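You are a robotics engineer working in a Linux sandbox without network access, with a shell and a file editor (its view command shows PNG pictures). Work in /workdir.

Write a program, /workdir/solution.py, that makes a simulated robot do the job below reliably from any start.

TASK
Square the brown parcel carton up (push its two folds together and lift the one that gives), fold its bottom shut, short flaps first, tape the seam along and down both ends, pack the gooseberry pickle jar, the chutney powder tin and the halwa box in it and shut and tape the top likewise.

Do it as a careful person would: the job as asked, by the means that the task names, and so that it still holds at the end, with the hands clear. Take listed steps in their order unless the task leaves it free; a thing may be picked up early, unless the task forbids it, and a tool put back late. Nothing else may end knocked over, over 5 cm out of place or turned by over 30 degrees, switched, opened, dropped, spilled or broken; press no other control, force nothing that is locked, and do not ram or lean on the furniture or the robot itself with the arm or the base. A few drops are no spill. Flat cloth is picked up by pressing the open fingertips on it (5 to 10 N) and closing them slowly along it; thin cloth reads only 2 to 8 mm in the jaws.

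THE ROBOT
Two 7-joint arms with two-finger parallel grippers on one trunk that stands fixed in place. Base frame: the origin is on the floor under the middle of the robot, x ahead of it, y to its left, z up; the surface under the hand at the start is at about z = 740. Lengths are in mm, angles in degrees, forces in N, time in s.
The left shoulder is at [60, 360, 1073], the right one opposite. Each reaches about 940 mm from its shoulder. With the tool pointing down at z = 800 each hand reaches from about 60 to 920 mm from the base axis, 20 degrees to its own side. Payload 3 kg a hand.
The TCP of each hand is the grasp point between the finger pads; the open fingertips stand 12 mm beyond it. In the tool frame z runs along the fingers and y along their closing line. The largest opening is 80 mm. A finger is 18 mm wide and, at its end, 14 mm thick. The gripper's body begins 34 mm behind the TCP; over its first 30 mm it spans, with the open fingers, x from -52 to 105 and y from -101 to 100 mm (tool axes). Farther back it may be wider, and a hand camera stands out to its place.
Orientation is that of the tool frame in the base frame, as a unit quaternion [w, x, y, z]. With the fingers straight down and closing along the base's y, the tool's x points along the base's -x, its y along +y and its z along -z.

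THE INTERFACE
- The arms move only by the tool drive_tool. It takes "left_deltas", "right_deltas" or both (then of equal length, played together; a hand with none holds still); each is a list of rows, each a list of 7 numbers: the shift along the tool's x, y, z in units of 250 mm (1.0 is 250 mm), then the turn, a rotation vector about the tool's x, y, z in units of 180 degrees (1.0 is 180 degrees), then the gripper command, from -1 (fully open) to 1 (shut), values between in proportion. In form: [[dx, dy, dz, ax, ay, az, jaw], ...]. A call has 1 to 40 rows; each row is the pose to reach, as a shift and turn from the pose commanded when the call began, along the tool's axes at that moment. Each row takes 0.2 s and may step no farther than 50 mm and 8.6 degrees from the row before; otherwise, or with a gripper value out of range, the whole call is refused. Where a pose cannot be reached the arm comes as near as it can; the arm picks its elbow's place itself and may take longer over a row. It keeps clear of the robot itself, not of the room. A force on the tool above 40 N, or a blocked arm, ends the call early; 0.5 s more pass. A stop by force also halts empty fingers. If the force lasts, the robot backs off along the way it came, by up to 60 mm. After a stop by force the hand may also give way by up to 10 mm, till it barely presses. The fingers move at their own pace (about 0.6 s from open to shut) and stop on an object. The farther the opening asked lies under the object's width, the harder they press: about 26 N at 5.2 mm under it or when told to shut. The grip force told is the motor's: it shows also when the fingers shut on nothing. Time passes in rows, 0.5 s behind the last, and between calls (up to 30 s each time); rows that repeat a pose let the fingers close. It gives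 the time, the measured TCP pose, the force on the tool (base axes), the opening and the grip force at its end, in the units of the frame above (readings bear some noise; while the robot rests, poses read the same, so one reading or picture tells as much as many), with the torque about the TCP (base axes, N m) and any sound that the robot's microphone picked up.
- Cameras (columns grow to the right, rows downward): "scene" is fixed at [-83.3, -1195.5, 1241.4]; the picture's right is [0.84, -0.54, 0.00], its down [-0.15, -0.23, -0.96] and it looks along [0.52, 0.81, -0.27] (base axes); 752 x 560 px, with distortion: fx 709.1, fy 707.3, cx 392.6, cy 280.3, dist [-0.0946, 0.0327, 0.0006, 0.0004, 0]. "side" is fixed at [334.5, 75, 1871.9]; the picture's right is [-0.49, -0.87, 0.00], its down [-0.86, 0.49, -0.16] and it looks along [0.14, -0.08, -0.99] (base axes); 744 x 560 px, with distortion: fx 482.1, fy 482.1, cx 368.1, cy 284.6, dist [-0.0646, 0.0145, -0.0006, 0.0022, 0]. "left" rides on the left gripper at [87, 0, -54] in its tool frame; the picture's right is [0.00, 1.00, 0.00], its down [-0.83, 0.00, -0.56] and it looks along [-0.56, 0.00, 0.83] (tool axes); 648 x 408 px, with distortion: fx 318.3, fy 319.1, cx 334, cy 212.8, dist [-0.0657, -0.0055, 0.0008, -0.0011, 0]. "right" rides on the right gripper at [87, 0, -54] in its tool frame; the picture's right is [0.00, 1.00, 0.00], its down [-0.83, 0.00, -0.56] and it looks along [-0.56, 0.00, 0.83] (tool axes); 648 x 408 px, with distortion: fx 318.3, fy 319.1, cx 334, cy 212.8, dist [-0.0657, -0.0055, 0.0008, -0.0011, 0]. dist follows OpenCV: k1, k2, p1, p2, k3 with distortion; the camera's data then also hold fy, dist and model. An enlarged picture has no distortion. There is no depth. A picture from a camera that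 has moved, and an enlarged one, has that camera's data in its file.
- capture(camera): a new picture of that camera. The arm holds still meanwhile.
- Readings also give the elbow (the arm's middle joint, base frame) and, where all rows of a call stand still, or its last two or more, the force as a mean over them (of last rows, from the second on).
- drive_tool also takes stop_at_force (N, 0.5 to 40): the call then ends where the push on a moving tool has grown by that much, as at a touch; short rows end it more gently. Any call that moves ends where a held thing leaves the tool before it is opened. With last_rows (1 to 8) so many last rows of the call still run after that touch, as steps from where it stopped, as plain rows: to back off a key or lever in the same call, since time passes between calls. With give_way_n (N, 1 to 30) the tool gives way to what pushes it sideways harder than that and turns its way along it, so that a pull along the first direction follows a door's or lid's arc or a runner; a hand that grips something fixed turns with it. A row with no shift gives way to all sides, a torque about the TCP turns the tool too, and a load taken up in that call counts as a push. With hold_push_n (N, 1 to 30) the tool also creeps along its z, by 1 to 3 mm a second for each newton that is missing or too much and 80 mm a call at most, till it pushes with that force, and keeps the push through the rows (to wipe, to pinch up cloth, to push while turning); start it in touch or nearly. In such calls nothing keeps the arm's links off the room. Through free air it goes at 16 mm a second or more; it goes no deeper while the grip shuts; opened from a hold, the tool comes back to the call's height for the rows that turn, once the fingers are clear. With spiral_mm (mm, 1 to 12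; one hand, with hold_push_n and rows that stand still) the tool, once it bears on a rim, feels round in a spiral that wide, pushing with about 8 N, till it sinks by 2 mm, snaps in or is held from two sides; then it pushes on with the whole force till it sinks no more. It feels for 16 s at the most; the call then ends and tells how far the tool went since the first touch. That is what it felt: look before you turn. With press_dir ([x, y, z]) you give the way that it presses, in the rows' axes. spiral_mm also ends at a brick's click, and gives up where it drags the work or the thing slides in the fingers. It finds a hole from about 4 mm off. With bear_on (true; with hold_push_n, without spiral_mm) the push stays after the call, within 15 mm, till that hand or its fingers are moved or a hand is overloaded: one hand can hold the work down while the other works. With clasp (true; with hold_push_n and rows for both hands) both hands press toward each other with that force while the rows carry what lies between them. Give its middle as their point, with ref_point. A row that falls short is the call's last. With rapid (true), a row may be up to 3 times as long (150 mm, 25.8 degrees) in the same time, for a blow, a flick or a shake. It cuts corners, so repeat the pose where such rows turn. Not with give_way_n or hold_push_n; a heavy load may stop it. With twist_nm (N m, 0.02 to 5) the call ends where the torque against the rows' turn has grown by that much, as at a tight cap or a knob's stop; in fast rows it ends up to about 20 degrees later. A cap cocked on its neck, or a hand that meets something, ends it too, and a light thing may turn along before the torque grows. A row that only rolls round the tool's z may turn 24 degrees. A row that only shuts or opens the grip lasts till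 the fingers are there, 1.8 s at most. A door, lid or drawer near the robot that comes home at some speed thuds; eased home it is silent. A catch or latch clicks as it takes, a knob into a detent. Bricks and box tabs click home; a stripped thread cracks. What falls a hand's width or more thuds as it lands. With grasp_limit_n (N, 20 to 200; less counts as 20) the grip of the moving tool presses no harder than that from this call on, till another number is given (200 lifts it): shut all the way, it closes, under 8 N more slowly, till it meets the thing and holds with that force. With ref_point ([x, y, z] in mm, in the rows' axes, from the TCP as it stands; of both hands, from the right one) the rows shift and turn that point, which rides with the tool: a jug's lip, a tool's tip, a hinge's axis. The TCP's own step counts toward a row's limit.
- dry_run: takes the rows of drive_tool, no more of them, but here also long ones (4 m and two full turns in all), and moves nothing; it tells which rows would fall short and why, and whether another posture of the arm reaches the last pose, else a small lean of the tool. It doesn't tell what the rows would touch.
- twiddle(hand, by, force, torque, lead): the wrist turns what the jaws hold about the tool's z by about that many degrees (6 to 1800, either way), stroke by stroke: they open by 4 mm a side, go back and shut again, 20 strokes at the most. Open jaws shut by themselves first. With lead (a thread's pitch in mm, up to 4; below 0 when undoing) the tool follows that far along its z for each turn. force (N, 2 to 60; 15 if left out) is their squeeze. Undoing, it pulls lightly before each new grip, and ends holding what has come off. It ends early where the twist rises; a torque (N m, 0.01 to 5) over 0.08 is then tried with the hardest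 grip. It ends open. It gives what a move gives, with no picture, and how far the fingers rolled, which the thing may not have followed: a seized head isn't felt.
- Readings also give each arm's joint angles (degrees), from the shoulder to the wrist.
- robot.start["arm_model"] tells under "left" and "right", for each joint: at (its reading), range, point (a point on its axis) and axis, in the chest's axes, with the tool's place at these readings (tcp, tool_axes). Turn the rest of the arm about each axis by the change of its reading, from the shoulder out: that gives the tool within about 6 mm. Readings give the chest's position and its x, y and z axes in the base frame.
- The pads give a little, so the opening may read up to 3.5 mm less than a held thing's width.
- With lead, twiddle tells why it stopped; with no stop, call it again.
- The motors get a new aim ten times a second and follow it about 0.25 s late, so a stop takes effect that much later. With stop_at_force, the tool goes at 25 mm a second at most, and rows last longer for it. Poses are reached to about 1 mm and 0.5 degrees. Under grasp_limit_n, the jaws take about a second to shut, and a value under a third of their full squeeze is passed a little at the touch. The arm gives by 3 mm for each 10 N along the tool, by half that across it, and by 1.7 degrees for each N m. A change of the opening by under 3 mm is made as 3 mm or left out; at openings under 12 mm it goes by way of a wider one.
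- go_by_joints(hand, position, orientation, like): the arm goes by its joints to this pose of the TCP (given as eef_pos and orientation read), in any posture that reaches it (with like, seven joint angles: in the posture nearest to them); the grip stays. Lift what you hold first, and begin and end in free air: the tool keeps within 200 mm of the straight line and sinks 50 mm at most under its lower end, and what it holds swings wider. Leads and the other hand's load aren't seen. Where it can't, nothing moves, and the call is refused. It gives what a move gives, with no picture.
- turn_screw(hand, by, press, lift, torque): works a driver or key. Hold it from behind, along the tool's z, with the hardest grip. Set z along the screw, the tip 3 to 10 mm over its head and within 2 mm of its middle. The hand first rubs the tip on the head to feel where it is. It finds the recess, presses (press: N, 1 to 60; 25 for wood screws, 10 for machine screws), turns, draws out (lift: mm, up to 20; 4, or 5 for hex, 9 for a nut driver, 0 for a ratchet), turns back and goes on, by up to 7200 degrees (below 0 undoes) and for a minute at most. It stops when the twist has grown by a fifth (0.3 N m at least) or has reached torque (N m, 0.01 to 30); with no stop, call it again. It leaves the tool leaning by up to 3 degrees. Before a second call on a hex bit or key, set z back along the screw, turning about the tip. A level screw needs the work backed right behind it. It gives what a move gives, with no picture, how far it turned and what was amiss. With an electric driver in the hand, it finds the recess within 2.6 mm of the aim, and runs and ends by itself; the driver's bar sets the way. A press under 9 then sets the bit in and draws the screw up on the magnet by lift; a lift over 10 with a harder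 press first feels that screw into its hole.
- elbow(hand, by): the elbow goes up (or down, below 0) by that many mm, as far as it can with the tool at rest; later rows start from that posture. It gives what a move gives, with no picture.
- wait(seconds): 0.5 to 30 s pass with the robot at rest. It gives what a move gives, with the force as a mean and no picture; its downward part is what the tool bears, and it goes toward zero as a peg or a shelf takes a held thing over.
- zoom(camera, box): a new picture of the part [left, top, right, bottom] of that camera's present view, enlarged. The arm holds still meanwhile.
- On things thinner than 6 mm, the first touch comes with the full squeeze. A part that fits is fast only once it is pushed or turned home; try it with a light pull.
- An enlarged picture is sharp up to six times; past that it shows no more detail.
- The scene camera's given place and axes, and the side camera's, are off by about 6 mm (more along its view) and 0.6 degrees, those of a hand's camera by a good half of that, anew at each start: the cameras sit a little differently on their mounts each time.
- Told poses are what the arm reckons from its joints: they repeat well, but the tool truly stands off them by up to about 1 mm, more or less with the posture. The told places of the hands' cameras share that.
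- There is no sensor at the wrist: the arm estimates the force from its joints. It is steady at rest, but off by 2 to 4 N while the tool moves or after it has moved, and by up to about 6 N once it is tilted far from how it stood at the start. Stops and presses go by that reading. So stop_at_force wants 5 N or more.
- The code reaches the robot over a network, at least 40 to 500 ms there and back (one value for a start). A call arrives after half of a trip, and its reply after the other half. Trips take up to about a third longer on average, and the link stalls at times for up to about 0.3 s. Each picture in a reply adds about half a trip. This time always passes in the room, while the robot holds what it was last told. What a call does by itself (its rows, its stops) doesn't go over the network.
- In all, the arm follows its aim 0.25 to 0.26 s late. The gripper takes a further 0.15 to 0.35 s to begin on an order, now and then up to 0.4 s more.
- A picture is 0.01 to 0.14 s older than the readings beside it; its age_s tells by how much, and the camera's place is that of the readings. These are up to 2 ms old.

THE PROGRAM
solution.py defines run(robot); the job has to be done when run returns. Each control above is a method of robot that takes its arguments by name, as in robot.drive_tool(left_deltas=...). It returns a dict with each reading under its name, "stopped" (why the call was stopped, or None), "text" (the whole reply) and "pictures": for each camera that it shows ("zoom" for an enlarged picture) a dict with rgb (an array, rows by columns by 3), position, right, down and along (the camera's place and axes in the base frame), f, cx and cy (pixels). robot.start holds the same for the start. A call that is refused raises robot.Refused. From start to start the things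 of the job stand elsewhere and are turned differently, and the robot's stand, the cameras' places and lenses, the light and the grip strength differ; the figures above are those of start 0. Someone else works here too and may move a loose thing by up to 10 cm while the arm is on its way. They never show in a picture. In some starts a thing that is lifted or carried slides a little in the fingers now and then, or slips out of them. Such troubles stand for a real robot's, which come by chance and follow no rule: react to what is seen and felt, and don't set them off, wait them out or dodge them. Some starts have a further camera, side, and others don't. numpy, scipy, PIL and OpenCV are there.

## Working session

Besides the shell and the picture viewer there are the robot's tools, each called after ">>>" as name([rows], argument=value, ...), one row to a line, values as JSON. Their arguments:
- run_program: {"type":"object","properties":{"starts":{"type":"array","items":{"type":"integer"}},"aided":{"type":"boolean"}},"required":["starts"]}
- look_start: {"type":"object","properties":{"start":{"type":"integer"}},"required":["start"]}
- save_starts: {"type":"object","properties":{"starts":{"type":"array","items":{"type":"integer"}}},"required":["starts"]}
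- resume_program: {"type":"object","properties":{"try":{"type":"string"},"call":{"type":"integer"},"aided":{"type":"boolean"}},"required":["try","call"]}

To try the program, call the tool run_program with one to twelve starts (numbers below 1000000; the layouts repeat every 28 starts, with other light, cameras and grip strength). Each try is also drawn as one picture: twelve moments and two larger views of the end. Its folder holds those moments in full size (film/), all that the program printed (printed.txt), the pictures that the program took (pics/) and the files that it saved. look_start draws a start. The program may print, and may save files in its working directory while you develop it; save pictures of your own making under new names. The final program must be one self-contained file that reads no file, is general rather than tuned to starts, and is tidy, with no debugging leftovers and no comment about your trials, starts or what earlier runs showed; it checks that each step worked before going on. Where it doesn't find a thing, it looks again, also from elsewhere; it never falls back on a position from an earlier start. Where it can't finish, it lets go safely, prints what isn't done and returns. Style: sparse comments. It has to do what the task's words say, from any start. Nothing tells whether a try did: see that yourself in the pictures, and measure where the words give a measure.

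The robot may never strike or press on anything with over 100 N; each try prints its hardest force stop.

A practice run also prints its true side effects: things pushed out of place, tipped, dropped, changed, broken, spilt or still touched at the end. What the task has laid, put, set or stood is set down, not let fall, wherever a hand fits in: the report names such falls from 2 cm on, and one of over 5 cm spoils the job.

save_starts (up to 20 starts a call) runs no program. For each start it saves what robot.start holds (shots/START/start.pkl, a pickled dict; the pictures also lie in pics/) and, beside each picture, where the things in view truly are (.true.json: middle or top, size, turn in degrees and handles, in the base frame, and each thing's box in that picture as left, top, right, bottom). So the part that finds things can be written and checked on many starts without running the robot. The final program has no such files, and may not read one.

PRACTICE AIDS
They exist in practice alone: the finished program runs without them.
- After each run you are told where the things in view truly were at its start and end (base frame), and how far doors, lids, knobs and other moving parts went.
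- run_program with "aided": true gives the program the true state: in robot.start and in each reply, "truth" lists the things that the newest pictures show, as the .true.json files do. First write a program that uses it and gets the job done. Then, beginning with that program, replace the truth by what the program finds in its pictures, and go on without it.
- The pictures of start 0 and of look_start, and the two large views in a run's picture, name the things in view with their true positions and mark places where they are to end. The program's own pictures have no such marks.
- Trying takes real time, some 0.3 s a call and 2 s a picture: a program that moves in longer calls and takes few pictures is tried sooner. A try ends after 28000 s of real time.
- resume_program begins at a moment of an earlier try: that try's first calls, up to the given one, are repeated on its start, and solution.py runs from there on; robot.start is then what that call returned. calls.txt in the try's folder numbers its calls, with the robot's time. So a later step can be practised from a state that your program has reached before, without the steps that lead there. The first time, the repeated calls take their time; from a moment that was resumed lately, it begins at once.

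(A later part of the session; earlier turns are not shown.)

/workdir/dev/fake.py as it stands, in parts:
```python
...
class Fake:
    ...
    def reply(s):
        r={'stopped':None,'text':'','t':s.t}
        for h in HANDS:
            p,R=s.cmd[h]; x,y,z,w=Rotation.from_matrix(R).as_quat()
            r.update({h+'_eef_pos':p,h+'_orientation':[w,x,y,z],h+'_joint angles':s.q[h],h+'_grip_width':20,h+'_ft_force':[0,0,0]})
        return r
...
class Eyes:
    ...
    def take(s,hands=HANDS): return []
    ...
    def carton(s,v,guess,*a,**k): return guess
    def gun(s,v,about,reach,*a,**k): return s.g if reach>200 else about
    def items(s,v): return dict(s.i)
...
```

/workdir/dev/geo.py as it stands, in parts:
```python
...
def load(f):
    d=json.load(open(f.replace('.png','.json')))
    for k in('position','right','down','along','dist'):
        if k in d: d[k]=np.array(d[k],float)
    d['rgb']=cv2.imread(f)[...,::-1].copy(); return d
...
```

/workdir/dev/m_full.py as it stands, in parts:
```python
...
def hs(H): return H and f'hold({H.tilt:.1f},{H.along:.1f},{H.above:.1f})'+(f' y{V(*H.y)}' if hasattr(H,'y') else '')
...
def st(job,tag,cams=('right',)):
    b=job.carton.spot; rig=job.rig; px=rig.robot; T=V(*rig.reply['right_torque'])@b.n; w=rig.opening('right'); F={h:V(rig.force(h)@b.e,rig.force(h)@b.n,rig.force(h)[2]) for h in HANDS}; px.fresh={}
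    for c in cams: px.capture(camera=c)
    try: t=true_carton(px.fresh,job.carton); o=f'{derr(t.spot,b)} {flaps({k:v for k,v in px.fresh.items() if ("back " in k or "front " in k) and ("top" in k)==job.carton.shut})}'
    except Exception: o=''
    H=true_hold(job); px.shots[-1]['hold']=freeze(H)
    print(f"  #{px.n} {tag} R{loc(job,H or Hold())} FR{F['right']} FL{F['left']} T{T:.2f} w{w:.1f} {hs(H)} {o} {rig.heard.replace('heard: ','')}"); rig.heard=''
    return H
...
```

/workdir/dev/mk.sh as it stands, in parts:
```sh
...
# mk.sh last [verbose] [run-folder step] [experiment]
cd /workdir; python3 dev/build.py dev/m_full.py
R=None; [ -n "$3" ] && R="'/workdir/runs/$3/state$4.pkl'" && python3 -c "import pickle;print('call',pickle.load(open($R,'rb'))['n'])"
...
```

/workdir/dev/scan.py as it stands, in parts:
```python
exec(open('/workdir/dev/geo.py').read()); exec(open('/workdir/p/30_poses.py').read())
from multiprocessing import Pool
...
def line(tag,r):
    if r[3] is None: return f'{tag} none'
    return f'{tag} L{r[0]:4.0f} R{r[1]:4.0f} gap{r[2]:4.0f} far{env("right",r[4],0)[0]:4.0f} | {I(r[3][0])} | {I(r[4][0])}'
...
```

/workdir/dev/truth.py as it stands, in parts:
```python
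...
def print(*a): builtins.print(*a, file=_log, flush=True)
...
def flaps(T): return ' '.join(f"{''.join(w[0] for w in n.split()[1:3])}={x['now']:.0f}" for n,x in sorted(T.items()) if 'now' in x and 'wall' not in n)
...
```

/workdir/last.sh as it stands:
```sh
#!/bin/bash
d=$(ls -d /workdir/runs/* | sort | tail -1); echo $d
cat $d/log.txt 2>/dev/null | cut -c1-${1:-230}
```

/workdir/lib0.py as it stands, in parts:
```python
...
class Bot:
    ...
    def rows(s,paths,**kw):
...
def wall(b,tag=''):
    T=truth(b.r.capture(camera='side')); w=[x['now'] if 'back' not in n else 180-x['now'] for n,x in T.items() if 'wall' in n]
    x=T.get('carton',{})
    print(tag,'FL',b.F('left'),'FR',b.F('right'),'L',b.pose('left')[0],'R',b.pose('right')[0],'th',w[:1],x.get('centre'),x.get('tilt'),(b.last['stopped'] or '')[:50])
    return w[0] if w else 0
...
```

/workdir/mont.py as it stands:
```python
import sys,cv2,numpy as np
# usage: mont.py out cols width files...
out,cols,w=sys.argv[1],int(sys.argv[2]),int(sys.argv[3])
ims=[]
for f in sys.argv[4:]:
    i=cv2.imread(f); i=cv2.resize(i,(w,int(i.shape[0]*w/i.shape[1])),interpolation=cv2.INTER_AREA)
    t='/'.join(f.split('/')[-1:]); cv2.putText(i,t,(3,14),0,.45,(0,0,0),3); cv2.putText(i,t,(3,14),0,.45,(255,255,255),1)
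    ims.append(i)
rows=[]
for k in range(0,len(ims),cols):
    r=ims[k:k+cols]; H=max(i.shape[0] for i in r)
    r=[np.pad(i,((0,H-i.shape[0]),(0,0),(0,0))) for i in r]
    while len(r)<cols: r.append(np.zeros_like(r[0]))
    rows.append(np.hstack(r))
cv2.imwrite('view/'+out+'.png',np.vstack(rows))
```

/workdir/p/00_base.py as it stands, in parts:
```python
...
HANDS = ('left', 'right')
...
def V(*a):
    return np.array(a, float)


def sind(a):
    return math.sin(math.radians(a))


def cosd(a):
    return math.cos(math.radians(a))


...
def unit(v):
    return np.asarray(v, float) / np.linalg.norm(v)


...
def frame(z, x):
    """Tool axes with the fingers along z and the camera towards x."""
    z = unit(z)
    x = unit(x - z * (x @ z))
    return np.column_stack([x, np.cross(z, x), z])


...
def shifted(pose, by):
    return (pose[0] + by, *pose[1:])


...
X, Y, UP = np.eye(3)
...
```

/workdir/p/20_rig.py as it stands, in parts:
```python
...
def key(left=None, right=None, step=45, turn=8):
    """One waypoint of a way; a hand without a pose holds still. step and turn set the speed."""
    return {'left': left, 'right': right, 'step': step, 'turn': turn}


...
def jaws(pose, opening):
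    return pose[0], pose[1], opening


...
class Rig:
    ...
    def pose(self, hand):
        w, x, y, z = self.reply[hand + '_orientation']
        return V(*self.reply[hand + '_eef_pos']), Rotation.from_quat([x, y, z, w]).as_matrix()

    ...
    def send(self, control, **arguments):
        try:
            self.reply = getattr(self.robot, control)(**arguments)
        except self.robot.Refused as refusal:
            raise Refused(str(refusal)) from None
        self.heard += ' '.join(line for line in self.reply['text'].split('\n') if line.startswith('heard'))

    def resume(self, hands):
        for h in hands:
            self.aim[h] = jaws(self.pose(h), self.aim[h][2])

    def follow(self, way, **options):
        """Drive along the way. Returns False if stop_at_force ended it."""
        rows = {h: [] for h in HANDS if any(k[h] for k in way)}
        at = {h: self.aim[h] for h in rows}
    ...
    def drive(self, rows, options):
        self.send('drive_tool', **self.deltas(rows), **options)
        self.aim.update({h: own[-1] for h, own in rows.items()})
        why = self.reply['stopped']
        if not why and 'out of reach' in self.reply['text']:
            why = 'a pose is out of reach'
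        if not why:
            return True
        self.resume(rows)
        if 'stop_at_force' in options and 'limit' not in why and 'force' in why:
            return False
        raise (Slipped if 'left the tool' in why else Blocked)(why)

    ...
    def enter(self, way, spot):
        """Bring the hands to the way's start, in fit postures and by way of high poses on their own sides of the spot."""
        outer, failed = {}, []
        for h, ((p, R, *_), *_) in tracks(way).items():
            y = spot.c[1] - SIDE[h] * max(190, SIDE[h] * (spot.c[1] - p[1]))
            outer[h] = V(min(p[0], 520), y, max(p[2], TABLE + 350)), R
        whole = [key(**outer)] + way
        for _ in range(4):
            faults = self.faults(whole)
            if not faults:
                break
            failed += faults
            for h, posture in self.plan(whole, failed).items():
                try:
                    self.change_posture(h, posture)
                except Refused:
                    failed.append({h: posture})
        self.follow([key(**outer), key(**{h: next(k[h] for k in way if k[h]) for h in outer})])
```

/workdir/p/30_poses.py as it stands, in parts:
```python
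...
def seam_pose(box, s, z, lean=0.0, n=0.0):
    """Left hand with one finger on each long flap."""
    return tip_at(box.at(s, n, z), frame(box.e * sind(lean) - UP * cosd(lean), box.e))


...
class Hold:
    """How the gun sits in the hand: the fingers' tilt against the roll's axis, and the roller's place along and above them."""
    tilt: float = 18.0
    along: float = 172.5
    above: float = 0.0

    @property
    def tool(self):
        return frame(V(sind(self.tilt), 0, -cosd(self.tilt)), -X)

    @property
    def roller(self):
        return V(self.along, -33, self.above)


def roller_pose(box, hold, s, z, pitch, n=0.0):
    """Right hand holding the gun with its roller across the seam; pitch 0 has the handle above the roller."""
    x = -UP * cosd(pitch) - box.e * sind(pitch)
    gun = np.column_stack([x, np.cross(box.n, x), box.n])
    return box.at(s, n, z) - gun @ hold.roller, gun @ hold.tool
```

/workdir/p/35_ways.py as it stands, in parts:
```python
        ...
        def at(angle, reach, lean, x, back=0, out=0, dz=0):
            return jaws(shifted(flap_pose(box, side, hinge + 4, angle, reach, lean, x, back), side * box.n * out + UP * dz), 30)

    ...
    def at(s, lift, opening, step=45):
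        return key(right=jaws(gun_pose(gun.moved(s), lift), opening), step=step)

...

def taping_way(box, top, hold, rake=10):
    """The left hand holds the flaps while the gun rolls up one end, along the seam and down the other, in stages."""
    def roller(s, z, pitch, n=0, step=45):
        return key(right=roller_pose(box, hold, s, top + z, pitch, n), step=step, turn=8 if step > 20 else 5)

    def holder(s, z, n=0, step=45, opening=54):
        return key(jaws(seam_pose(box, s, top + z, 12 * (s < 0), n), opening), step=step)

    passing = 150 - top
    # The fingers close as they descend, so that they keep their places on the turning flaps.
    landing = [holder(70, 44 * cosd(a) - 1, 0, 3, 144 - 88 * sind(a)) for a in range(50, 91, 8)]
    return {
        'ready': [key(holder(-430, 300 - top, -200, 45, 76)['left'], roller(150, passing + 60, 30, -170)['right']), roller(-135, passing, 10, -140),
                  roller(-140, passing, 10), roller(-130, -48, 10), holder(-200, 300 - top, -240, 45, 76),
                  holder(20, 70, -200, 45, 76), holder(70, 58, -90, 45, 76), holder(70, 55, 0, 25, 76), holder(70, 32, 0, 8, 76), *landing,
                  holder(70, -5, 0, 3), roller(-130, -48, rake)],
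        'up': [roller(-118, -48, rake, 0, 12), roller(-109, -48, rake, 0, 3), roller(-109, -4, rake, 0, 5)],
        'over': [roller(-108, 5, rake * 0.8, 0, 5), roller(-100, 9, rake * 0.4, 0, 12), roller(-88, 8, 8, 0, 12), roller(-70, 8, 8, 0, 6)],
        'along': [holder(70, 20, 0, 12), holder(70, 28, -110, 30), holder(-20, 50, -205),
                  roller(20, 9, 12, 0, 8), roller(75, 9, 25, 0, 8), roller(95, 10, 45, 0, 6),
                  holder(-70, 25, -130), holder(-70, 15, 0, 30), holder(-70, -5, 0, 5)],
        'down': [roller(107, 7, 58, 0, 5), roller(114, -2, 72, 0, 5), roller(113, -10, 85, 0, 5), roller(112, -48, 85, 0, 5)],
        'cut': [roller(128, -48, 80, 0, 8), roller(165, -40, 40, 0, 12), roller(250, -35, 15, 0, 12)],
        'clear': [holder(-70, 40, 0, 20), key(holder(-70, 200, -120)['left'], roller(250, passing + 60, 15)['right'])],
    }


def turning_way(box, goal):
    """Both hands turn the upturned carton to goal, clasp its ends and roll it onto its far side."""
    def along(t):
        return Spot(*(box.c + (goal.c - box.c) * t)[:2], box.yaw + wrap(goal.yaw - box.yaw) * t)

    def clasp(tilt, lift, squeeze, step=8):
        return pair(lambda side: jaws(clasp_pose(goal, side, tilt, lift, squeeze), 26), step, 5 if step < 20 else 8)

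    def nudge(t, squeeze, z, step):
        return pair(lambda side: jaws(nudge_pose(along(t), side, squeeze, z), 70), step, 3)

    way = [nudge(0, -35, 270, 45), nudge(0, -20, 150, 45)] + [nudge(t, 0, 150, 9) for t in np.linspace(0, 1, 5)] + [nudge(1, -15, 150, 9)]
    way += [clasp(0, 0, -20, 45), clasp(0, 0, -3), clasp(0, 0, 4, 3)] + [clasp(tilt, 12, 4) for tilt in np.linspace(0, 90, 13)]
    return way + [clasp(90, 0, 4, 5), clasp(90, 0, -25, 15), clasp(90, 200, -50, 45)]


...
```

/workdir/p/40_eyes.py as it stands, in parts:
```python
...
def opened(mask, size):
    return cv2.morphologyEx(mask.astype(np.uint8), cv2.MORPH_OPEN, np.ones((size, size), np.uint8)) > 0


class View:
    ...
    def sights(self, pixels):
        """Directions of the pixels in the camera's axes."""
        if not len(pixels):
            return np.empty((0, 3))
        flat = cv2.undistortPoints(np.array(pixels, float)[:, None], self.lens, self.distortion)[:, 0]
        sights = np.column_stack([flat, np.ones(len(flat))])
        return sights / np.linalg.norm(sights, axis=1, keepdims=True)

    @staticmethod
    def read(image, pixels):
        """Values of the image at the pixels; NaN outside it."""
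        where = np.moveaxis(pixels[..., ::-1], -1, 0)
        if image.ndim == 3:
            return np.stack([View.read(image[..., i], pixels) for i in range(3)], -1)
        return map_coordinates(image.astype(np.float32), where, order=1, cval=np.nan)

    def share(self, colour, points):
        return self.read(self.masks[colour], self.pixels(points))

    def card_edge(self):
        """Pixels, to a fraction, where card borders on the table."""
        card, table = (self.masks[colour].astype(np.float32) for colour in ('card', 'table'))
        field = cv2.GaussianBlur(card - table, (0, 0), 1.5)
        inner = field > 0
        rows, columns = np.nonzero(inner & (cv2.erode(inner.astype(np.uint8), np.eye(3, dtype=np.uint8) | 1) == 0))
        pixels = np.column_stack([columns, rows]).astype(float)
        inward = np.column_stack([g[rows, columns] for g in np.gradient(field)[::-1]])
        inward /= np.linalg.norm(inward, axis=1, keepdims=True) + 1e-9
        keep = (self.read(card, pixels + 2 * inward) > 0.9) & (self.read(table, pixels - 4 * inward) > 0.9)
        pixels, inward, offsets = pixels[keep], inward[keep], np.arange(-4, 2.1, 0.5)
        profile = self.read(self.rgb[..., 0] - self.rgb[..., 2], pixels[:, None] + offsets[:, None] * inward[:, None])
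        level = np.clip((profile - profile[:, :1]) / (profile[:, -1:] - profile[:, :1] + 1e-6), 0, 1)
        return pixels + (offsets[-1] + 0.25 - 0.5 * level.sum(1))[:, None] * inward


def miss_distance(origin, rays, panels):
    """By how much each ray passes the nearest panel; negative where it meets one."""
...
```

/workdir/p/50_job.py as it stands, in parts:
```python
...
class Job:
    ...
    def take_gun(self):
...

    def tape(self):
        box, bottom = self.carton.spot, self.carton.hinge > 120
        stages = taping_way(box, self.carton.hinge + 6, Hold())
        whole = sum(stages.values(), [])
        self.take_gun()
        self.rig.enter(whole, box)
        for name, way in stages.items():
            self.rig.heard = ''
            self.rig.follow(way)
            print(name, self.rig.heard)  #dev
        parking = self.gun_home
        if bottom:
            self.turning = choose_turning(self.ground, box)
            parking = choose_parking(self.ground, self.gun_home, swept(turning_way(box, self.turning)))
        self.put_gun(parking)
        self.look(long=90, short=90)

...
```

>>> resume_program(try="076_start21", call=113, aided=true)

```text
start 21: the program ran to its end; ended at 275 s after 25 calls; force stops 0; side effects: parcel gun is still touched; picture: runs/077_start21/film.png
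truly, at the start (base frame, mm): brown parcel carton middle [490.0, -10.0, 742.0], turned -90.0 degrees; gooseberry pickle jar middle [606.0, 249.0, 782.0], turned 59.0 degrees; brown parcel carton inside top [445.0, -10.0, 813.0], turned -90.0 degrees; chutney powder tin middle [529.0, 295.0, 783.0], turned 59.0 degrees; halwa box middle [452.0, 341.0, 778.0], turned 59.0 degrees; brown parcel carton back wall middle [490.0, -150.0, 751.0], turned to 178.0 degrees (shut 90.0, open 0.0); brown parcel carton left wall middle [490.0, 20.0, 748.0], turned to 2.0 degrees (shut 90.0, open 0.0); brown parcel carton back bottom flap middle [404.0, -150.0, 751.0], turned to 0.0 degrees (shut 90.0, open 0.0); brown parcel carton right wall middle [490.0, -180.0, 744.0], turned to 2.0 degrees (shut 90.0, open 0.0); brown parcel carton front bottom flap middle [404.0, -10.0, 742.0], turned to 0.0 degrees (shut 90.0, open 0.0); brown parcel carton back top flap middle [576.0, -150.0, 751.0], turned to 0.0 degrees (shut 90.0, open 0.0); brown parcel carton left bottom flap middle [408.0, 20.0, 748.0], turned to 0.0 degrees (shut 90.0, open 0.0); brown parcel carton front top flap middle [576.0, -10.0, 742.0], turned to 0.0 degrees (shut 90.0, open 0.0); brown parcel carton right bottom flap middle [408.0, -180.0, 744.0], turned to -0.0 degrees (shut 90.0, open 0.0); brown parcel carton left top flap middle [572.0, 20.0, 748.0], turned to 0.0 degrees (shut 90.0, open 0.0); food board middle [529.0, 295.0, 744.0], turned 59.0 degrees
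truly, at the end (base frame, mm): brown parcel carton middle [390.0, -70.0, 861.0], turned -115.0 degrees; gooseberry pickle jar middle [606.0, 249.0, 782.0], turned 59.0 degrees; brown parcel carton inside top [456.0, -100.0, 906.0], turned -115.0 degrees; chutney powder tin middle [529.0, 295.0, 783.0], turned 59.0 degrees; halwa box middle [452.0, 341.0, 778.0], turned 59.0 degrees; blue tape gun middle [346.0, -343.0, 1125.0], turned 66.0 degrees; brown parcel carton left bottom flap middle [480.0, -42.0, 908.0], turned to 89.7 degrees (shut 90.0, open 0.0); brown parcel carton left wall middle [497.0, -11.0, 861.0], turned to 87.2 degrees (shut 90.0, open 0.0); brown parcel carton front bottom flap middle [423.0, -85.0, 912.0], turned to 90.0 degrees (shut 90.0, open 0.0); brown parcel carton back bottom flap middle [486.0, -121.0, 912.0], turned to 90.0 degrees (shut 90.0, open 0.0); brown parcel carton left top flap middle [497.0, -10.0, 779.0], turned to -0.3 degrees (shut 90.0, open 0.0); brown parcel carton back wall middle [518.0, -136.0, 861.0], turned to 92.8 degrees (shut 90.0, open 0.0); brown parcel carton right bottom flap middle [428.0, -164.0, 908.0], turned to 89.7 degrees (shut 90.0, open 0.0); food board middle [529.0, 295.0, 744.0], turned 59.0 degrees; brown parcel carton front top flap middle [391.0, -71.0, 775.0], turned to 1.3 degrees (shut 90.0, open 0.0); brown parcel carton right wall middle [412.0, -196.0, 861.0], turned to 87.2 degrees (shut 90.0, open 0.0)
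truly, parts that move: brown parcel carton back wall turns from 90 (shut) to 0 (open) degrees: 178 at the start, 92.8 to 178 on the way, 92.8 at the end; brown parcel carton left wall turns from 90 (shut) to 0 (open) degrees: 2 at the start, 2 to 87.2 on the way, 87.2 at the end; brown parcel carton back bottom flap turns from 90 (shut) to 0 (open) degrees: 0 at the start, 0 to 90 on the way, 90 at the end; brown parcel carton right wall turns from 90 (shut) to 0 (open) degrees: 2 at the start, 2 to 87.2 on the way, 87.2 at the end; brown parcel carton front bottom flap turns from 90 (shut) to 0 (open) degrees: 0 at the start, 0 to 90 on the way, 90 at the end; brown parcel carton back top flap turns from 90 (shut) to 0 (open) degrees: 0 at the start, 0 to 1.5 on the way, 1.5 at the end; brown parcel carton left bottom flap turns from 90 (shut) to 0 (open) degrees: 0 at the start, 0 to 89.7 on the way, 89.7 at the end; brown parcel carton front top flap turns from 90 (shut) to 0 (open) degrees: 0 at the start, 0 to 1.8 on the way, 1.3 at the end
```

```bash
cd /workdir; ./last.sh 200; d=$(ls -d runs/* | tail -1); python3 mont.py a 2 648 $(ls $d/pics/*left.png | tail -2)
```

```text
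/workdir/runs/077_start21
== 7 tape the bottom #113 t0 real0
  #115 off R(-51,7,10) FR[-0.8 -1.  -0.7] FL[1.1 0.9 0. ] T-0.06 w22.0 hold(17.0,178.6,0.1) y[17.2 -0.1] (1.0,-1.3,-0.2) bb=90 fb=90 
  #117 (-16, 0) R(-21,1,10) FR[-4.6 -1.1  7.9] FL[ 0.1  2.  -1. ] T0.38 w22.0 hold(17.5,179.0,0.0) y[17.2  0.3] (1.0,-1.3,-0.2) bb=90 fb=90 rip
9, 1297.0]
right_eef_pos: [464.3, -84.4, 1105.7]
right_orientation: [-0.56, 0.115, 0.797, 0.197]
right_ft_force: [0.9, 4.6, 7.9]
right_torque: [0.37, -0.11, 0.85]
right_grip_width: 22.0
right_grasp_force: 20.5
right_joint angles: [-24.0, 24.4, 45.3, 102.5, 37.3, 109.2, 39.1]
right_elbow: [250.9, -381.1, 1337.2]
right joints allow a turn about the tool's z of: [80.0, -300.0]
chest position: [0.0, 0.3, 1072.9]
chest axes: [[1.0, 0.0, 0.0001], [0.0, 1.0, -0.0001], [-0.0001, 0.0001, 1.0]]
heard: rip
  #119 (1, 12) R(2,10,10) FR[-2.7 -0.7  3.6] FL[-0.   2.  -0.9] T0.04 w22.0 hold(17.3,178.4,0.1) y[17.1  0. ] (1.1,-1.2,-0.2) bb=90 fb=90 rip
  #121 (18, 18) R(19,19,10) FR[-2.2 -0.5  6.9] FL[-0.3  2.2 -1.3] T-0.02 w22.0 hold(17.1,178.3,0.2) y[17.6  0.4] (1.1,-0.9,-0.1) bb=90 fb=90 
  #123 (35, 24) R(34,21,10) FR[-4.   0.7  5.2] FL[-0.3  2.1 -1.1] T0.38 w22.0 hold(17.6,178.1,-0.0) y[17.2 -0.2] (1.1,-0.9,-0.1) bb=90 fb=90 
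  #125 (52, 30) R(52,28,10) FR[-4.2 -0.   5.5] FL[-0.3  1.4 -0.6] T0.60 w22.0 hold(17.2,178.4,-0.1) y[17.  -0.3] (1.1,-0.9,-0.1) bb=90 fb=90 
  #127 (69, 36) R(69,36,10) FR[-2.5 -1.3  4.6] FL[-0.2  1.6 -0.4] T0.59 w22.0 hold(17.0,178.4,-0.5) y[17.   0.2] (1.1,-0.9,-0.1) bb=90 fb=90 
  #129 (86, 42) R(87,40,10) FR[-2.8  0.3  1.5] FL[-0.2  1.6 -0.9] T0.64 w22.0 hold(17.4,179.0,-0.1) y[16.9  0.1] (1.1,-0.9,-0.1) bb=90 fb=90 
  #132 up R(133,-2,58) FR[ 0.1 -0.7 -6.1] FL[0.4 0.6 0.3] T0.23 w22.0 hold(17.5,178.3,-0.3) y[18.3  0.1] (1.1,-0.8,-0.2) bb=90 fb=90 snap
  #134 away R(252,-2,59) FR[ 0.3 -1.4 -4.2] FL[0.1 0.3 0.4] T-0.01 w22.0 hold(17.2,178.9,0.4) y[17.8 -0. ] (1.1,-0.8,-0.2) bb=90 fb=90 
== end #138 t275 real45
```

View /workdir/view/a.png

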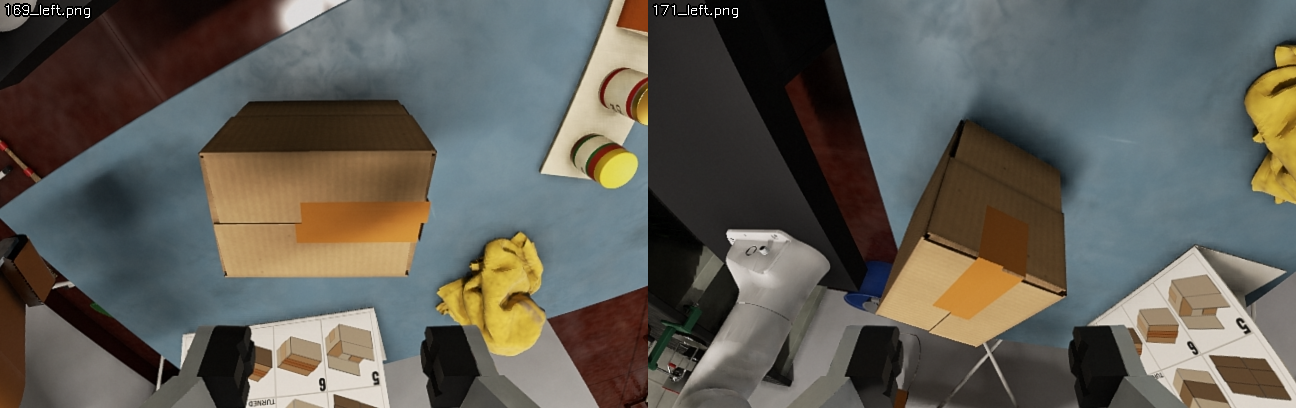

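```bash
cd /workdir; python3 - <<'E'
s=open('p/30_poses.py').read()
s=s.replace("    tilt: float = 18.0\n    along: float = 172.5\n","    tilt: float = 18.4\n    along: float = 173.0\n")
s=s.replace('''        return V(self.along, -33, self.above)
''','''        return V(self.along, -33, self.above)

    def place(self, pose):
        """The roller's middle and the gun's axes with the hand at this pose."""
        axes = pose[1] @ self.tool.T
        return pose[0] + axes @ self.roller, axes
''')
open('p/30_poses.py','w').write(s)
s=open('p/35_ways.py').read()
a=s.index("def taping_way"); b=s.index("def turning_way")
s=s[:a]+'''WALL_DEPTHS = (9, 26, 43)  # where the tape is pressed onto an end wall, below the edge


def taping_way(box, top, hold):
    """The left hand holds the flaps while the gun goes up one end, along the seam and down the other, in stages."""
    def roller(s, z, pitch, step=45, n=0):
        return key(right=roller_pose(box, hold, s, top + z, pitch, n), step=step, turn=8 if step > 10 else 5)

    def holder(s, z, n=0, step=45, opening=54):
        return key(jaws(seam_pose(box, s, top + z, 12 * (s < 0), n), opening), step=step)

    passing, facing = 150 - top, unit(box.e + 0.45 * box.n)
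    watching = box.at(-305, -65, top + 275), frame(facing * sind(20) - UP * cosd(20), -facing), 76
    # The fingers close as they descend, so that they keep their places on the turning flaps.
    landing = [holder(70, 44 * cosd(a) - 1, 0, 3, 144 - 88 * sind(a)) for a in range(50, 91, 8)]
    return {
        'bring': [key(shifted(watching, -120 * box.e), roller(150, passing + 60, 30, n=-170)['right']),
                  roller(-135, passing, 10, n=-140), roller(-150, passing, 10, 30), roller(-150, -43, 4, 30), key(watching)],
        'hold': [holder(-200, 300 - top, -240, 45, 76), holder(20, 70, -200, 45, 76), holder(70, 58, -90, 45, 76),
                 holder(70, 55, 0, 25, 76), holder(70, 32, 0, 8, 76), *landing, holder(70, -5, 0, 3)],
        **{('near', z): [roller(-150, -z, 4, 15), roller(-101, -z, 4, 49.5), roller(-101, -z, 4), roller(-125, -z, 4)] for z in WALL_DEPTHS[::-1]},
        'over': [roller(-120, 18, 6, 12), roller(-97, 18, 8, 12), roller(-97, 12, 8, 6)],
        'begin': [roller(-97, 10, 8), roller(-94, 10, 8, 1), roller(-45, 10, 8, 5)],
        'let go': [holder(70, 20, 0, 12), holder(70, 28, -110, 30), holder(-20, 50, -205)],
        'along': [roller(20, 10, 12, 5), roller(96, 10, 18, 5)],
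        'round': [roller(104, 16, 25, 6), roller(120, 12, 50, 20), roller(122, -9, 82, 20),
                  holder(-70, 25, -130), holder(-70, 15, 0, 30), holder(-70, -5, 0, 5), roller(116, -9, 82, 6)],
        **{('far', z): [roller(114, -z, 82, 4)] * 3 for z in WALL_DEPTHS},
        'cut': [roller(128, -43, 80, 8), roller(165, -40, 40, 12), roller(250, -35, 15, 12)],
        'clear': [holder(-70, 40, 0, 20), key(holder(-70, 200, -120)['left'], roller(250, passing + 60, 15)['right'])],
    }


'''+s[b:]
open('p/35_ways.py','w').write(s)
s=open('p/40_eyes.py').read()
s=s.replace('''    @staticmethod
    def item(views''','''    @staticmethod
    def hold(view, pose):
        """How the gun sits in the hand at this pose, from the outline of its handle; or None."""
        def misses(state):
            roller, axes = Hold(*state).place(pose)
            handle = (roller + axes @ V(-233.5, 33, 0))[None], axes.T[None], V(57, 5.3, 8)[None]
            return miss_distance(view.origin, rays, handle) - 6

        blue = opened(view.masks['blue'], 5).astype(np.uint8)
        rays = view.sights(np.argwhere(blue > cv2.erode(blue, None))[:, ::-1]) @ view.axes.T
        state = first = V(*dataclasses.astuple(Hold()))
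        rays = rays[misses(first) < 25]
        for scale in (8, 3, 1):
            state = least_squares(lambda s: np.r_[misses(s), 0.3 * (s - first)], state, loss='cauchy', f_scale=scale).x
        print('hold', state, (abs(misses(state)) < 1.5).sum(), len(rays))  #dev
        return Hold(*state) if (abs(misses(state)) < 1.5).sum() > max(100, 0.5 * len(rays)) else None

    @staticmethod
    def item(views''')
open('p/40_eyes.py','w').write(s)
s=open('p/20_rig.py').read()
s=s.replace('''        self.heard += ' '.join(line for line in self.reply['text'].split('\\n') if line.startswith('heard'))
''','''        self.heard += ' '.join(line for line in self.reply['text'].split('\\n') if line.startswith('heard'))

    def hears(self, sound, way, **options):
        """Follow the way and tell whether the sound came meanwhile."""
        self.heard = ''
        self.follow(way, **options)
        return sound in self.heard
''')
s=s.replace('''        self.aim.update({h: own[-1] for h, own in rows.items()})
''','''        self.aim.update({h: own[-1] for h, own in rows.items()})
        if 'hold_push_n' in options:
            self.resume(rows)
''')
s=s.replace('''        outer, failed = {}, []
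''','''        outer, failed = {}, []
        self.resume(HANDS)
''')
open('p/20_rig.py','w').write(s)
s=open('p/50_job.py').read()
a=s.index("    def tape(self)"); b=s.index("        parking = self.gun_home")
s=s[:a]+'''    def lay_tape(self, missing):
        """One pass with the gun. Strikes from missing the stages at which the tape is heard to come off the roll."""
        rig, box, top = self.rig, self.carton.spot, self.carton.hinge + 6

        def way(stage):
            return taping_way(box, top, self.hold)[stage]

        def roll(stage, normal, level, force):
            """Press the roller against the face with this normal, and correct the hold by where they meet."""
            ripped = rig.hears('rip', way(stage), hold_push_n=force, press_dir=(rig.aim['right'][1].T @ -normal).tolist())
            self.hold.along += (self.hold.place(rig.pose('right'))[0] - box.at(0, 0, top)) @ normal - level
            self.note(stage)  #dev
            return ripped

        self.hold = Hold()
        rig.enter(sum(taping_way(box, top, self.hold).values(), []), box)
        rig.follow(way('bring'))
        self.hold = self.eyes.hold(self.eyes.take(['left'])[0], rig.pose('right')) or self.hold
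        self.note('bring')  #dev
        rig.follow(way('hold'))
        # The grip bears little steady push across the gun, so the tape is dabbed onto the near wall.
        for stage in (('near', z) for z in WALL_DEPTHS[::-1]):
            for _ in range(4 * (stage in missing)):
                rig.follow(way(stage)[:1])
                ripped = rig.hears('rip', way(stage)[1:])
                self.hold.along, self.hold.tilt = self.hold.along + 1, self.hold.tilt - 0.2
                self.note(stage)  #dev
                if ripped:
                    missing.remove(stage)
                    break
        rig.follow(way('over'))
        roll('begin', UP, 10, 9)
        rig.follow(way('let go'))
        roll('along', UP, 10, 9)
        rig.follow(way('round'))
        for stage in (('far', z) for z in WALL_DEPTHS):
            if any(roll(stage, box.e, 114, force) for force in (6, 7.5, 9) if stage in missing):
                missing.remove(stage)
        cut = rig.hears('snap', way('cut'))
        self.note(('cut', cut))  #dev
        rig.follow(way('clear'))

    def tape(self):
        box, bottom = self.carton.spot, self.carton.hinge > 120
        missing = {(end, z) for end in ('near', 'far') for z in WALL_DEPTHS}
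        self.take_gun()
        self.lay_tape(missing)
        print(missing)  #dev
'''+s[b:]
open('p/50_job.py','w').write(s)
s=open('dev/m_full.py').read()
s+='''
def note(self,tag):
    if NOTES: h=self.rig.heard; st(self,f'{tag} {hs(self.hold)[4:]}'); self.rig.heard=h
NOTES=1
Job.note=note
'''
open('dev/m_full.py','w').write(s)
E
dev/mk.sh 7 None 069_start21 7; sed -n 1,91p dev/fake.py
```

```text
1658 lines
call 58
import glob,pickle,json,sys
src=''.join(open(f).read() for f in sorted(glob.glob('/workdir/p/*.py')) if '40_' not in f)
exec(src); exec(open('/workdir/dev/truth.py').read().replace("_log = open('log.txt', 'w')","_log=sys.stdout"))
from multiprocessing import Pool
EDGE=json.load(open('/workdir/dev/edges.json')); G21=pickle.load(open('/workdir/runs/060_start21/state1.pkl','rb'))['job']['ground']['d']
def alltruth(s):
    T={}
    for f in glob.glob(f'/workdir/shots/{s}/pics/*.true.json'): T.update(tdict(json.load(open(f))['things']))
    return T
class Fake:
    class Refused(Exception): pass
    def __init__(s,n):
        s.start=pickle.load(open(f'/workdir/shots/{n}/start.pkl','rb')); s.arms={h:Arm(s.start,h) for h in HANDS}
        s.q={h:V(*s.start[h+'_joint angles']) for h in HANDS}; s.cmd={h:s.arms[h].forward(s.q[h])[:2] for h in HANDS}; s.t=0; s.reset()
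    def reset(s): s.m={h:99 for h in HANDS}; s.g=999; s.c=999; s.j=''; s.jg=999; s.tab=999; s.t0=s.t
    def reply(s):
        r={'stopped':None,'text':'','t':s.t}
        for h in HANDS:
            p,R=s.cmd[h]; x,y,z,w=Rotation.from_matrix(R).as_quat()
            r.update({h+'_eef_pos':p,h+'_orientation':[w,x,y,z],h+'_joint angles':s.q[h],h+'_grip_width':20,h+'_ft_force':[0,0,0]})
        return r
    def check(s,jump=False):
        B={h:s.job.rig.solid(h,s.q[h]) for h in HANDS}; g=gap(B['left'],B['right'])
        if jump: s.jg=min(s.jg,g)
        elif g<s.g: s.g=g; s.at=f'{s.cmd["left"][0].round()}{s.cmd["right"][0].round()}'
        for h in HANDS: s.c=min(s.c,s.job.ground.clearance(B[h][6:],s.ignore))
    def drive_tool(s,**k):
        base=dict(s.cmd); rows={h:k[h+'_deltas'] for h in HANDS if h+'_deltas' in k}
        for i in range(len(next(iter(rows.values())))):
            for h in rows:
                r=np.array(rows[h][i]); p,R=base[h]; s.cmd[h]=(p+R@r[:3]*250,R@cv2.Rodrigues(r[3:6]*math.pi)[0])
                s.q[h],m=s.arms[h].solve(s.q[h],s.cmd[h],relax=1); s.m[h]=min(s.m[h],m)
            s.t+=.2
            if i%2==0: s.check()
        s.t+=.7; return s.reply()
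    def dry_run(s,**k):
        q=dict(s.q); at=dict(s.cmd); rows={h:k[h+'_deltas'] for h in HANDS if h+'_deltas' in k}; out={}
        for i in range(len(next(iter(rows.values())))):
            for h in rows:
                r=np.array(rows[h][i]); p,R=s.cmd[h]; to=(p+R@r[:3]*250,R@cv2.Rodrigues(r[3:6]*math.pi)[0])
                for pose in between(at[h],to,row_count(at[h],to,45,8)):
                    q[h],m=s.arms[h].solve(q[h],pose,relax=1)
                    if m<.5: A=s.arms[h]; out.setdefault(h,f'{h} hand would fall short {i}j{np.minimum(q[h]-A.low,A.high-q[h]).argmin()+1}')
                at[h]=to
            a,b=[s.arms[h].body(q[h]) for h in HANDS]
            if min(gap(a[:LINKS],b),gap(a,b[:LINKS]))<15: out.setdefault('o',f'other arm {i}')
        if out: s.j+='['+' '.join(v[0]+v.split()[-1] for v in out.values())+']'
        return {'text':' '.join(out.values())}
    def wait(s,seconds): s.t+=seconds; return s.reply()
    def go_by_joints(s,hand,position,orientation,like):
        q0=s.q[hand]; w,x,y,z=orientation; s.j+=hand[0]
        for t in np.linspace(0,1,12): s.q[hand]=q0+(V(*like)-q0)*t; s.check(True)
        s.cmd[hand]=(V(*position),Rotation.from_quat([x,y,z,w]).as_matrix()); s.t+=4; return s.reply()
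class Eyes:
    def __init__(s,rig,ground): s.rig,s.ground=rig,ground
    def setup(s,n):
        T=alltruth(n); c=T['carton inside']; o=V(*c['top'])+rot(UP,c['yaw'])@V(0,45,0); e=EDGE[str(n)]
        s.c=Carton(Spot(o[0],o[1],c['yaw']%360)); s.g=Spot(*e['gun']); s.i={k:Item(Spot(*T[k]['centre'][:2],T[k]['yaw']),T[k]['foot_top_z'][1]-740) for k in ITEMS}
        s.sh=(round((e['edge']-EDGE['21']['edge'])/4),round((e['right']-EDGE['21']['right'])/4)); b=T[TIN]
        m=(V(*T[JAR]['centre'])+V(*T[HALWA]['centre'])+V(*T[TIN]['centre']))/3; s.board=Spot(m[0],m[1],b['yaw'])
    def take(s,hands=HANDS): return []
    def seek_carton(s,*a): return s.c
    def fit_carton(s,v,guess,*a,**k): return guess,1
    def carton(s,v,guess,*a,**k): return guess
    def gun(s,v,about,reach,*a,**k): return s.g if reach>200 else about
    def items(s,v): return dict(s.i)
    def item(s,v,name,*a,**k): return s.i[name]
    def map_table(s,v,carton,gun,items):
        from scipy.ndimage import shift
        g=s.ground; mv=lambda f:shift(f,s.sh,order=0,mode='nearest'); g.table=mv(G21['table'])
        for k in('tall','high'): g.things[k]=G21['things'][k][0],mv(G21['things'][k][1])
        g.mark('gun',58,gun_outlines(gun)); g.mark('low',8,[rectangle(s.board,(-55,55),(-135,135))])
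        for name,item in items.items(): g.mark(name,item.top,[KINDS[name].outline(item.spot)])
def one(n):
    out=[]; r=Fake(n); job=Job(r); r.job=job; job.eyes.setup(n); r.ignore=[]
    global print
    print=lambda *a:None
    for i,(name,step) in enumerate(job.steps()):
        if i>LAST: break
        r.step=i; r.reset(); r.ignore=['gun'] if 'tape' in name else [name[9:]]; t=time.time(); c0=job.carton
        try: step()
        except Failed as e: out.append(f'  {name} FAILED {e}'); break
        if i==1: out.append(f'{n}: flat{sp(c0.spot)} -> {sp(job.carton.spot)} work{sp(job.work)} edge {EDGE[str(n)]["edge"]:.0f}')
        bad=r.j.count('[')>BAD or min(r.m.values())<0 or r.g<(5 if 'long' in name else 12 if 'tape' in name else 30) or r.c<10 or r.jg<30
        if bad or VERB: out.append(f'  {i:2d} {name[:18]:18s} L{r.m["left"]:4.0f} R{r.m["right"]:4.0f} gap{r.g:4.0f} room{r.c:4.0f} jumps {r.j:5s} {r.jg:4.0f}  {r.at if r.g<35 else ""}')
    return '\n'.join(out)
if __name__=='__main__':
    VERB='-v' in sys.argv; BAD=0 if '-j' in sys.argv else 1; LAST=([int(a[2:]) for a in sys.argv if a.startswith('-l')] or [99])[0]
    N=[int(a) for a in sys.argv[1:] if a.isdigit()] or range(28)
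    with Pool(2) as p:
        for o in p.imap(one,N): builtins.print(o,flush=True)
```

>>> resume_program(try="069_start21", call=58, aided=true)

```text
start 21: the program ran to its end; ended at 272 s after 44 calls; force stops 1, the hardest at 40 N; side effects: parcel gun is still touched; picture: runs/078_start21/film.png
truly, at the start (base frame, mm): brown parcel carton middle [490.0, -10.0, 742.0], turned -90.0 degrees; gooseberry pickle jar middle [606.0, 249.0, 782.0], turned 59.0 degrees; brown parcel carton inside top [445.0, -10.0, 813.0], turned -90.0 degrees; chutney powder tin middle [529.0, 295.0, 783.0], turned 59.0 degrees; halwa box middle [452.0, 341.0, 778.0], turned 59.0 degrees; brown parcel carton back wall middle [490.0, -150.0, 751.0], turned to 178.0 degrees (shut 90.0, open 0.0); brown parcel carton left wall middle [490.0, 20.0, 748.0], turned to 2.0 degrees (shut 90.0, open 0.0); brown parcel carton back bottom flap middle [404.0, -150.0, 751.0], turned to 0.0 degrees (shut 90.0, open 0.0); brown parcel carton right wall middle [490.0, -180.0, 744.0], turned to 2.0 degrees (shut 90.0, open 0.0); brown parcel carton front bottom flap middle [404.0, -10.0, 742.0], turned to 0.0 degrees (shut 90.0, open 0.0); brown parcel carton back top flap middle [576.0, -150.0, 751.0], turned to 0.0 degrees (shut 90.0, open 0.0); brown parcel carton left bottom flap middle [408.0, 20.0, 748.0], turned to 0.0 degrees (shut 90.0, open 0.0); brown parcel carton front top flap middle [576.0, -10.0, 742.0], turned to 0.0 degrees (shut 90.0, open 0.0); brown parcel carton right bottom flap middle [408.0, -180.0, 744.0], turned to -0.0 degrees (shut 90.0, open 0.0); brown parcel carton left top flap middle [572.0, 20.0, 748.0], turned to 0.0 degrees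 (shut 90.0, open 0.0); food board middle [529.0, 295.0, 744.0], turned 59.0 degrees
truly, at the end (base frame, mm): brown parcel carton middle [390.0, -70.0, 861.0], turned -115.0 degrees; gooseberry pickle jar middle [606.0, 249.0, 782.0], turned 59.0 degrees; brown parcel carton inside top [456.0, -100.0, 906.0], turned -115.0 degrees; chutney powder tin middle [529.0, 295.0, 783.0], turned 59.0 degrees; halwa box middle [452.0, 341.0, 778.0], turned 59.0 degrees; blue tape gun middle [534.0, 70.0, 1012.0], turned 62.0 degrees; brown parcel carton front bottom flap middle [415.0, -81.0, 936.0], turned to 48.8 degrees (shut 90.0, open 0.0); brown parcel carton right bottom flap middle [428.0, -164.0, 909.0], turned to 88.6 degrees (shut 90.0, open 0.0); brown parcel carton back bottom flap middle [493.0, -124.0, 934.0], turned to 52.1 degrees (shut 90.0, open 0.0); brown parcel carton right wall middle [412.0, -196.0, 861.0], turned to 87.3 degrees (shut 90.0, open 0.0); brown parcel carton left bottom flap middle [481.0, -42.0, 909.0], turned to 88.6 degrees (shut 90.0, open 0.0); brown parcel carton back wall middle [518.0, -136.0, 861.0], turned to 92.7 degrees (shut 90.0, open 0.0); brown parcel carton left wall middle [497.0, -10.0, 861.0], turned to 87.3 degrees (shut 90.0, open 0.0); brown parcel carton right top flap middle [412.0, -196.0, 779.0], turned to 0.0 degrees (shut 90.0, open 0.0); brown parcel carton front top flap middle [391.0, -71.0, 775.0], turned to 1.3 degrees (shut 90.0, open 0.0); brown parcel carton back top flap middle [517.0, -135.0, 775.0], turned to 1.8 degrees (shut 90.0, open 0.0)
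truly, parts that move: brown parcel carton back wall turns from 90 (shut) to 0 (open) degrees: 178 at the start, 92.7 to 178 on the way, 92.7 at the end; brown parcel carton left wall turns from 90 (shut) to 0 (open) degrees: 2 at the start, 2 to 87.3 on the way, 87.3 at the end; brown parcel carton back bottom flap turns from 90 (shut) to 0 (open) degrees: 0 at the start, 0 to 52.1 on the way, 52.1 at the end; brown parcel carton right wall turns from 90 (shut) to 0 (open) degrees: 2 at the start, 2 to 87.3 on the way, 87.3 at the end; brown parcel carton front bottom flap turns from 90 (shut) to 0 (open) degrees: 0 at the start, 0 to 48.8 on the way, 48.8 at the end; brown parcel carton back top flap turns from 90 (shut) to 0 (open) degrees: 0 at the start, 0 to 1.8 on the way, 1.8 at the end; brown parcel carton left bottom flap turns from 90 (shut) to 0 (open) degrees: 0 at the start, 0 to 88.6 on the way, 88.6 at the end; brown parcel carton front top flap turns from 90 (shut) to 0 (open) degrees: 0 at the start, 0 to 1.3 on the way, 1.3 at the end
```

```bash
cd /workdir; ./last.sh 230
```

```text
/workdir/runs/078_start21
== 7 tape the bottom #58 t0 real0
gun 0.9861111044883728 0.9354838709677419
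  #62 gun (520.7,-381.3,9.5) (0.5,-1.4,-0.5)
   #64 t192 drive  17 L[-0.3  0.4 -0.1] 30 R[ 0.5  0.8 -0.1] 0  stopped in row 8 (right hand): the held thing left the tool; the commanded pose is now the
gun 0.9346885681152344 0.8166666666666667
  #69 gun (496.9,-413.8,13.2) (0.5,-1.9,1.2)
   #71 t207 drive  17 L[ 2.1 -0.6  0.5] 30 R[-0.3  0.6 -0.6] 0  stopped in row 10 (right hand): the held thing left the tool; the commanded pose is now th
gun 0.3888888955116272 0.8
  #76 gun (466.7,-445.1,-1.7) (0.4,19.3,-31.7)
   #77 t215 drive  19 L[ 0.6  0.1 -0.5] 30 R[0.6 1.9 5.5] 60  stopped in row 9 (right hand): the force on the tool passed its limit at 40 N (the reading
gun 0.3870134949684143 0.7317073170731707
  #82 gun (473.2,-454.5,15.9) (-1.2,5.8,-12.1)
   #85 dry left hand would fall short: row 13, 14, 15 (row 13: joint 3, 7 at its end (1 is at the shoulder); short by 106.0 mm and 8.0 degrees; another posture of the arm reaches the last pose) right hand would fall short: row 24 
   #86 t240 go_by left 0 L[ 1.1 -1.6  0.3] 30 R[-0.6 -1.1 -5.1] 22   q[-24.   7.  49. 122.  -1.  84. -64.]
   #87 t242 go_by left 0 L[ 0.6 -0.3 -1.5] 30 R[-0.3 -1.5 -5. ] 22   q[  3. -18.  -4. 122.  19.  77. -96.]
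   #88 t244 go_by right 0 L[1.7 0.7 1.1] 30 R[ 0.   1.4 -5.2] 22   q[-43. -35.  20. 151.  32. 116. -37.]
   #89 t245 go_by right 0 L[-0.2  1.9  1.1] 30 R[ 0.  -0.1 -6.3] 22   q[-24. -29.  12. 151.  27. 130. -14.]
   #90 dry left hand would fall short: row 15 (row 15: the arm would meet the other arm; short by 10.0 mm and 0.0 degrees; another posture of the arm reaches the last pose) right hand would fall short: row 24 (row 24: the arm woul
   #91 t248 go_by right 0 L[0.2 1.1 2.3] 30 R[-0.9  0.1 -4.6] 22   q[-10. -28.  -2. 151.  26. 126.  -8.]
   #92 dry left hand would fall short: row 15, 16, 17 (row 15: the arm would meet the other arm; short by 57.0 mm and 0.0 degrees; another posture of the arm reaches the last pose) right hand would fall short: row 24 (row 24: the 
   #93 t253 go_by left 0 L[-0.5  1.4  1.2] 30 R[-1.   0.5 -4.7] 22   q[ 70. -39. -56. 122. -13.  76. -69.]
   #94 t254 go_by right 0 L[ 0.2  0.3 -1. ] 30 R[-0.5  0.6 -5.4] 22   q[-24. -29.  12. 151.  27. 129. -14.]
   #95 dry left hand would fall short: row 15 (row 15: the arm would meet the other arm; short by 6.0 mm and 0.0 degrees; another posture of the arm reaches the last pose) right hand would fall short: row 24, 25 (row 24: the arm w
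   #96 t257 go_by right 0 L[ 0.9  0.7 -1.2] 30 R[-0.7  0.9 -5. ] 22   q[-11. -28.  -1. 151.  27. 127.  -8.]
hold [ 18.4 177.1   0.3] 301 414
  #101 bring (18.4,177.1,0.3) R(-149,1,-48) FR[ 2.4 -0.1 -5.8] FL[-0.7  0.5  1.8] T0.33 w22.0 hold(18.2,176.1,-0.4) y[16.8 -0.3] (0.9,-0.9,-0.2) bb=52 fb=49 
ape
    self.lay_tape(missing)
    ~~~~~~~~~~~~~^^^^^^^^^
  File "solution.py", line 1429, in lay_tape
    rig.follow(way('hold'))
    ~~~~~~~~~~^^^^^^^^^^^^^
  File "solution.py", line 360, in follow
    return all(self.drive({h: own[i:i + 40] for h, own in rows.items()}, options) for i in range(0, total, 40))
  File "solution.py", line 360, in <genexpr>
    return all(self.drive({h: own[i:i + 40] for h, own in rows.items()}, options) for i in range(0, total, 40))
               ~~~~~~~~~~^^^^^^^^^^^^^^^^^^^^^^^^^^^^^^^^^^^^^^^^^^^^^^^^^^^^^^^^
  File "solution.py", line 383, in drive
    raise (Slipped if 'left the tool' in why else Blocked)(why)
<run_path>.Blocked: a pose is out of reach

== end #102 t272 real128
```

```bash
cd /workdir; ls -d runs/* | tail -2; grep -n "def lay_tape" -A3 p/50_job.py | head; python3 - <<'E'
import pickle
Q=pickle.load(open('/workdir/runs/078_start21/qlog.pkl','rb'))
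for name,k,r in Q[-4:]: print(name,len(k.get('left_deltas',[])),len(k.get('right_deltas',[])),r['left_joint angles'],r['left_eef_pos'],r['right_joint angles'],r['stopped'])
E
python3 mont.py a 2 648 $(ls runs/078_start21/pics/*left.png | tail -1) $(ls runs/078_start21/pics/*right.png | sed -n '4p')
```

```text
runs/077_start21
runs/078_start21
134:    def lay_tape(self, missing):
135-        """One pass with the gun. Strikes from missing the stages at which the tape is heard to come off the roll."""
136-        rig, box, top = self.rig, self.carton.spot, self.carton.hinge + 6
137-
go_by_joints 0 0 [69.7, -39.2, -55.8, 122.4, -13.1, 75.5, -68.8] [519.9, 310.8, 1188.8] [-10.6, -28.5, -1.1, 151.4, 26.6, 126.7, -8.0] None
drive_tool 3 3 [78.6, -31.2, -66.2, 113.5, -9.3, 75.0, -73.2] [571.4, 313.5, 1189.1] [-6.5, -30.5, 6.0, 153.5, 39.0, 123.0, -0.9] None
drive_tool 18 18 [76.8, -31.7, -53.4, 122.1, -7.8, 69.0, -61.5] [521.6, 203.8, 1188.5] [10.5, 44.1, 21.3, 73.6, 42.6, 108.2, 50.9] None
drive_tool 40 0 [-63.0, -25.8, 116.2, 114.9, 28.0, 56.3, 105.2] [371.2, -139.9, 983.2] [10.5, 44.1, 21.3, 73.7, 42.6, 108.2, 50.9] None
```

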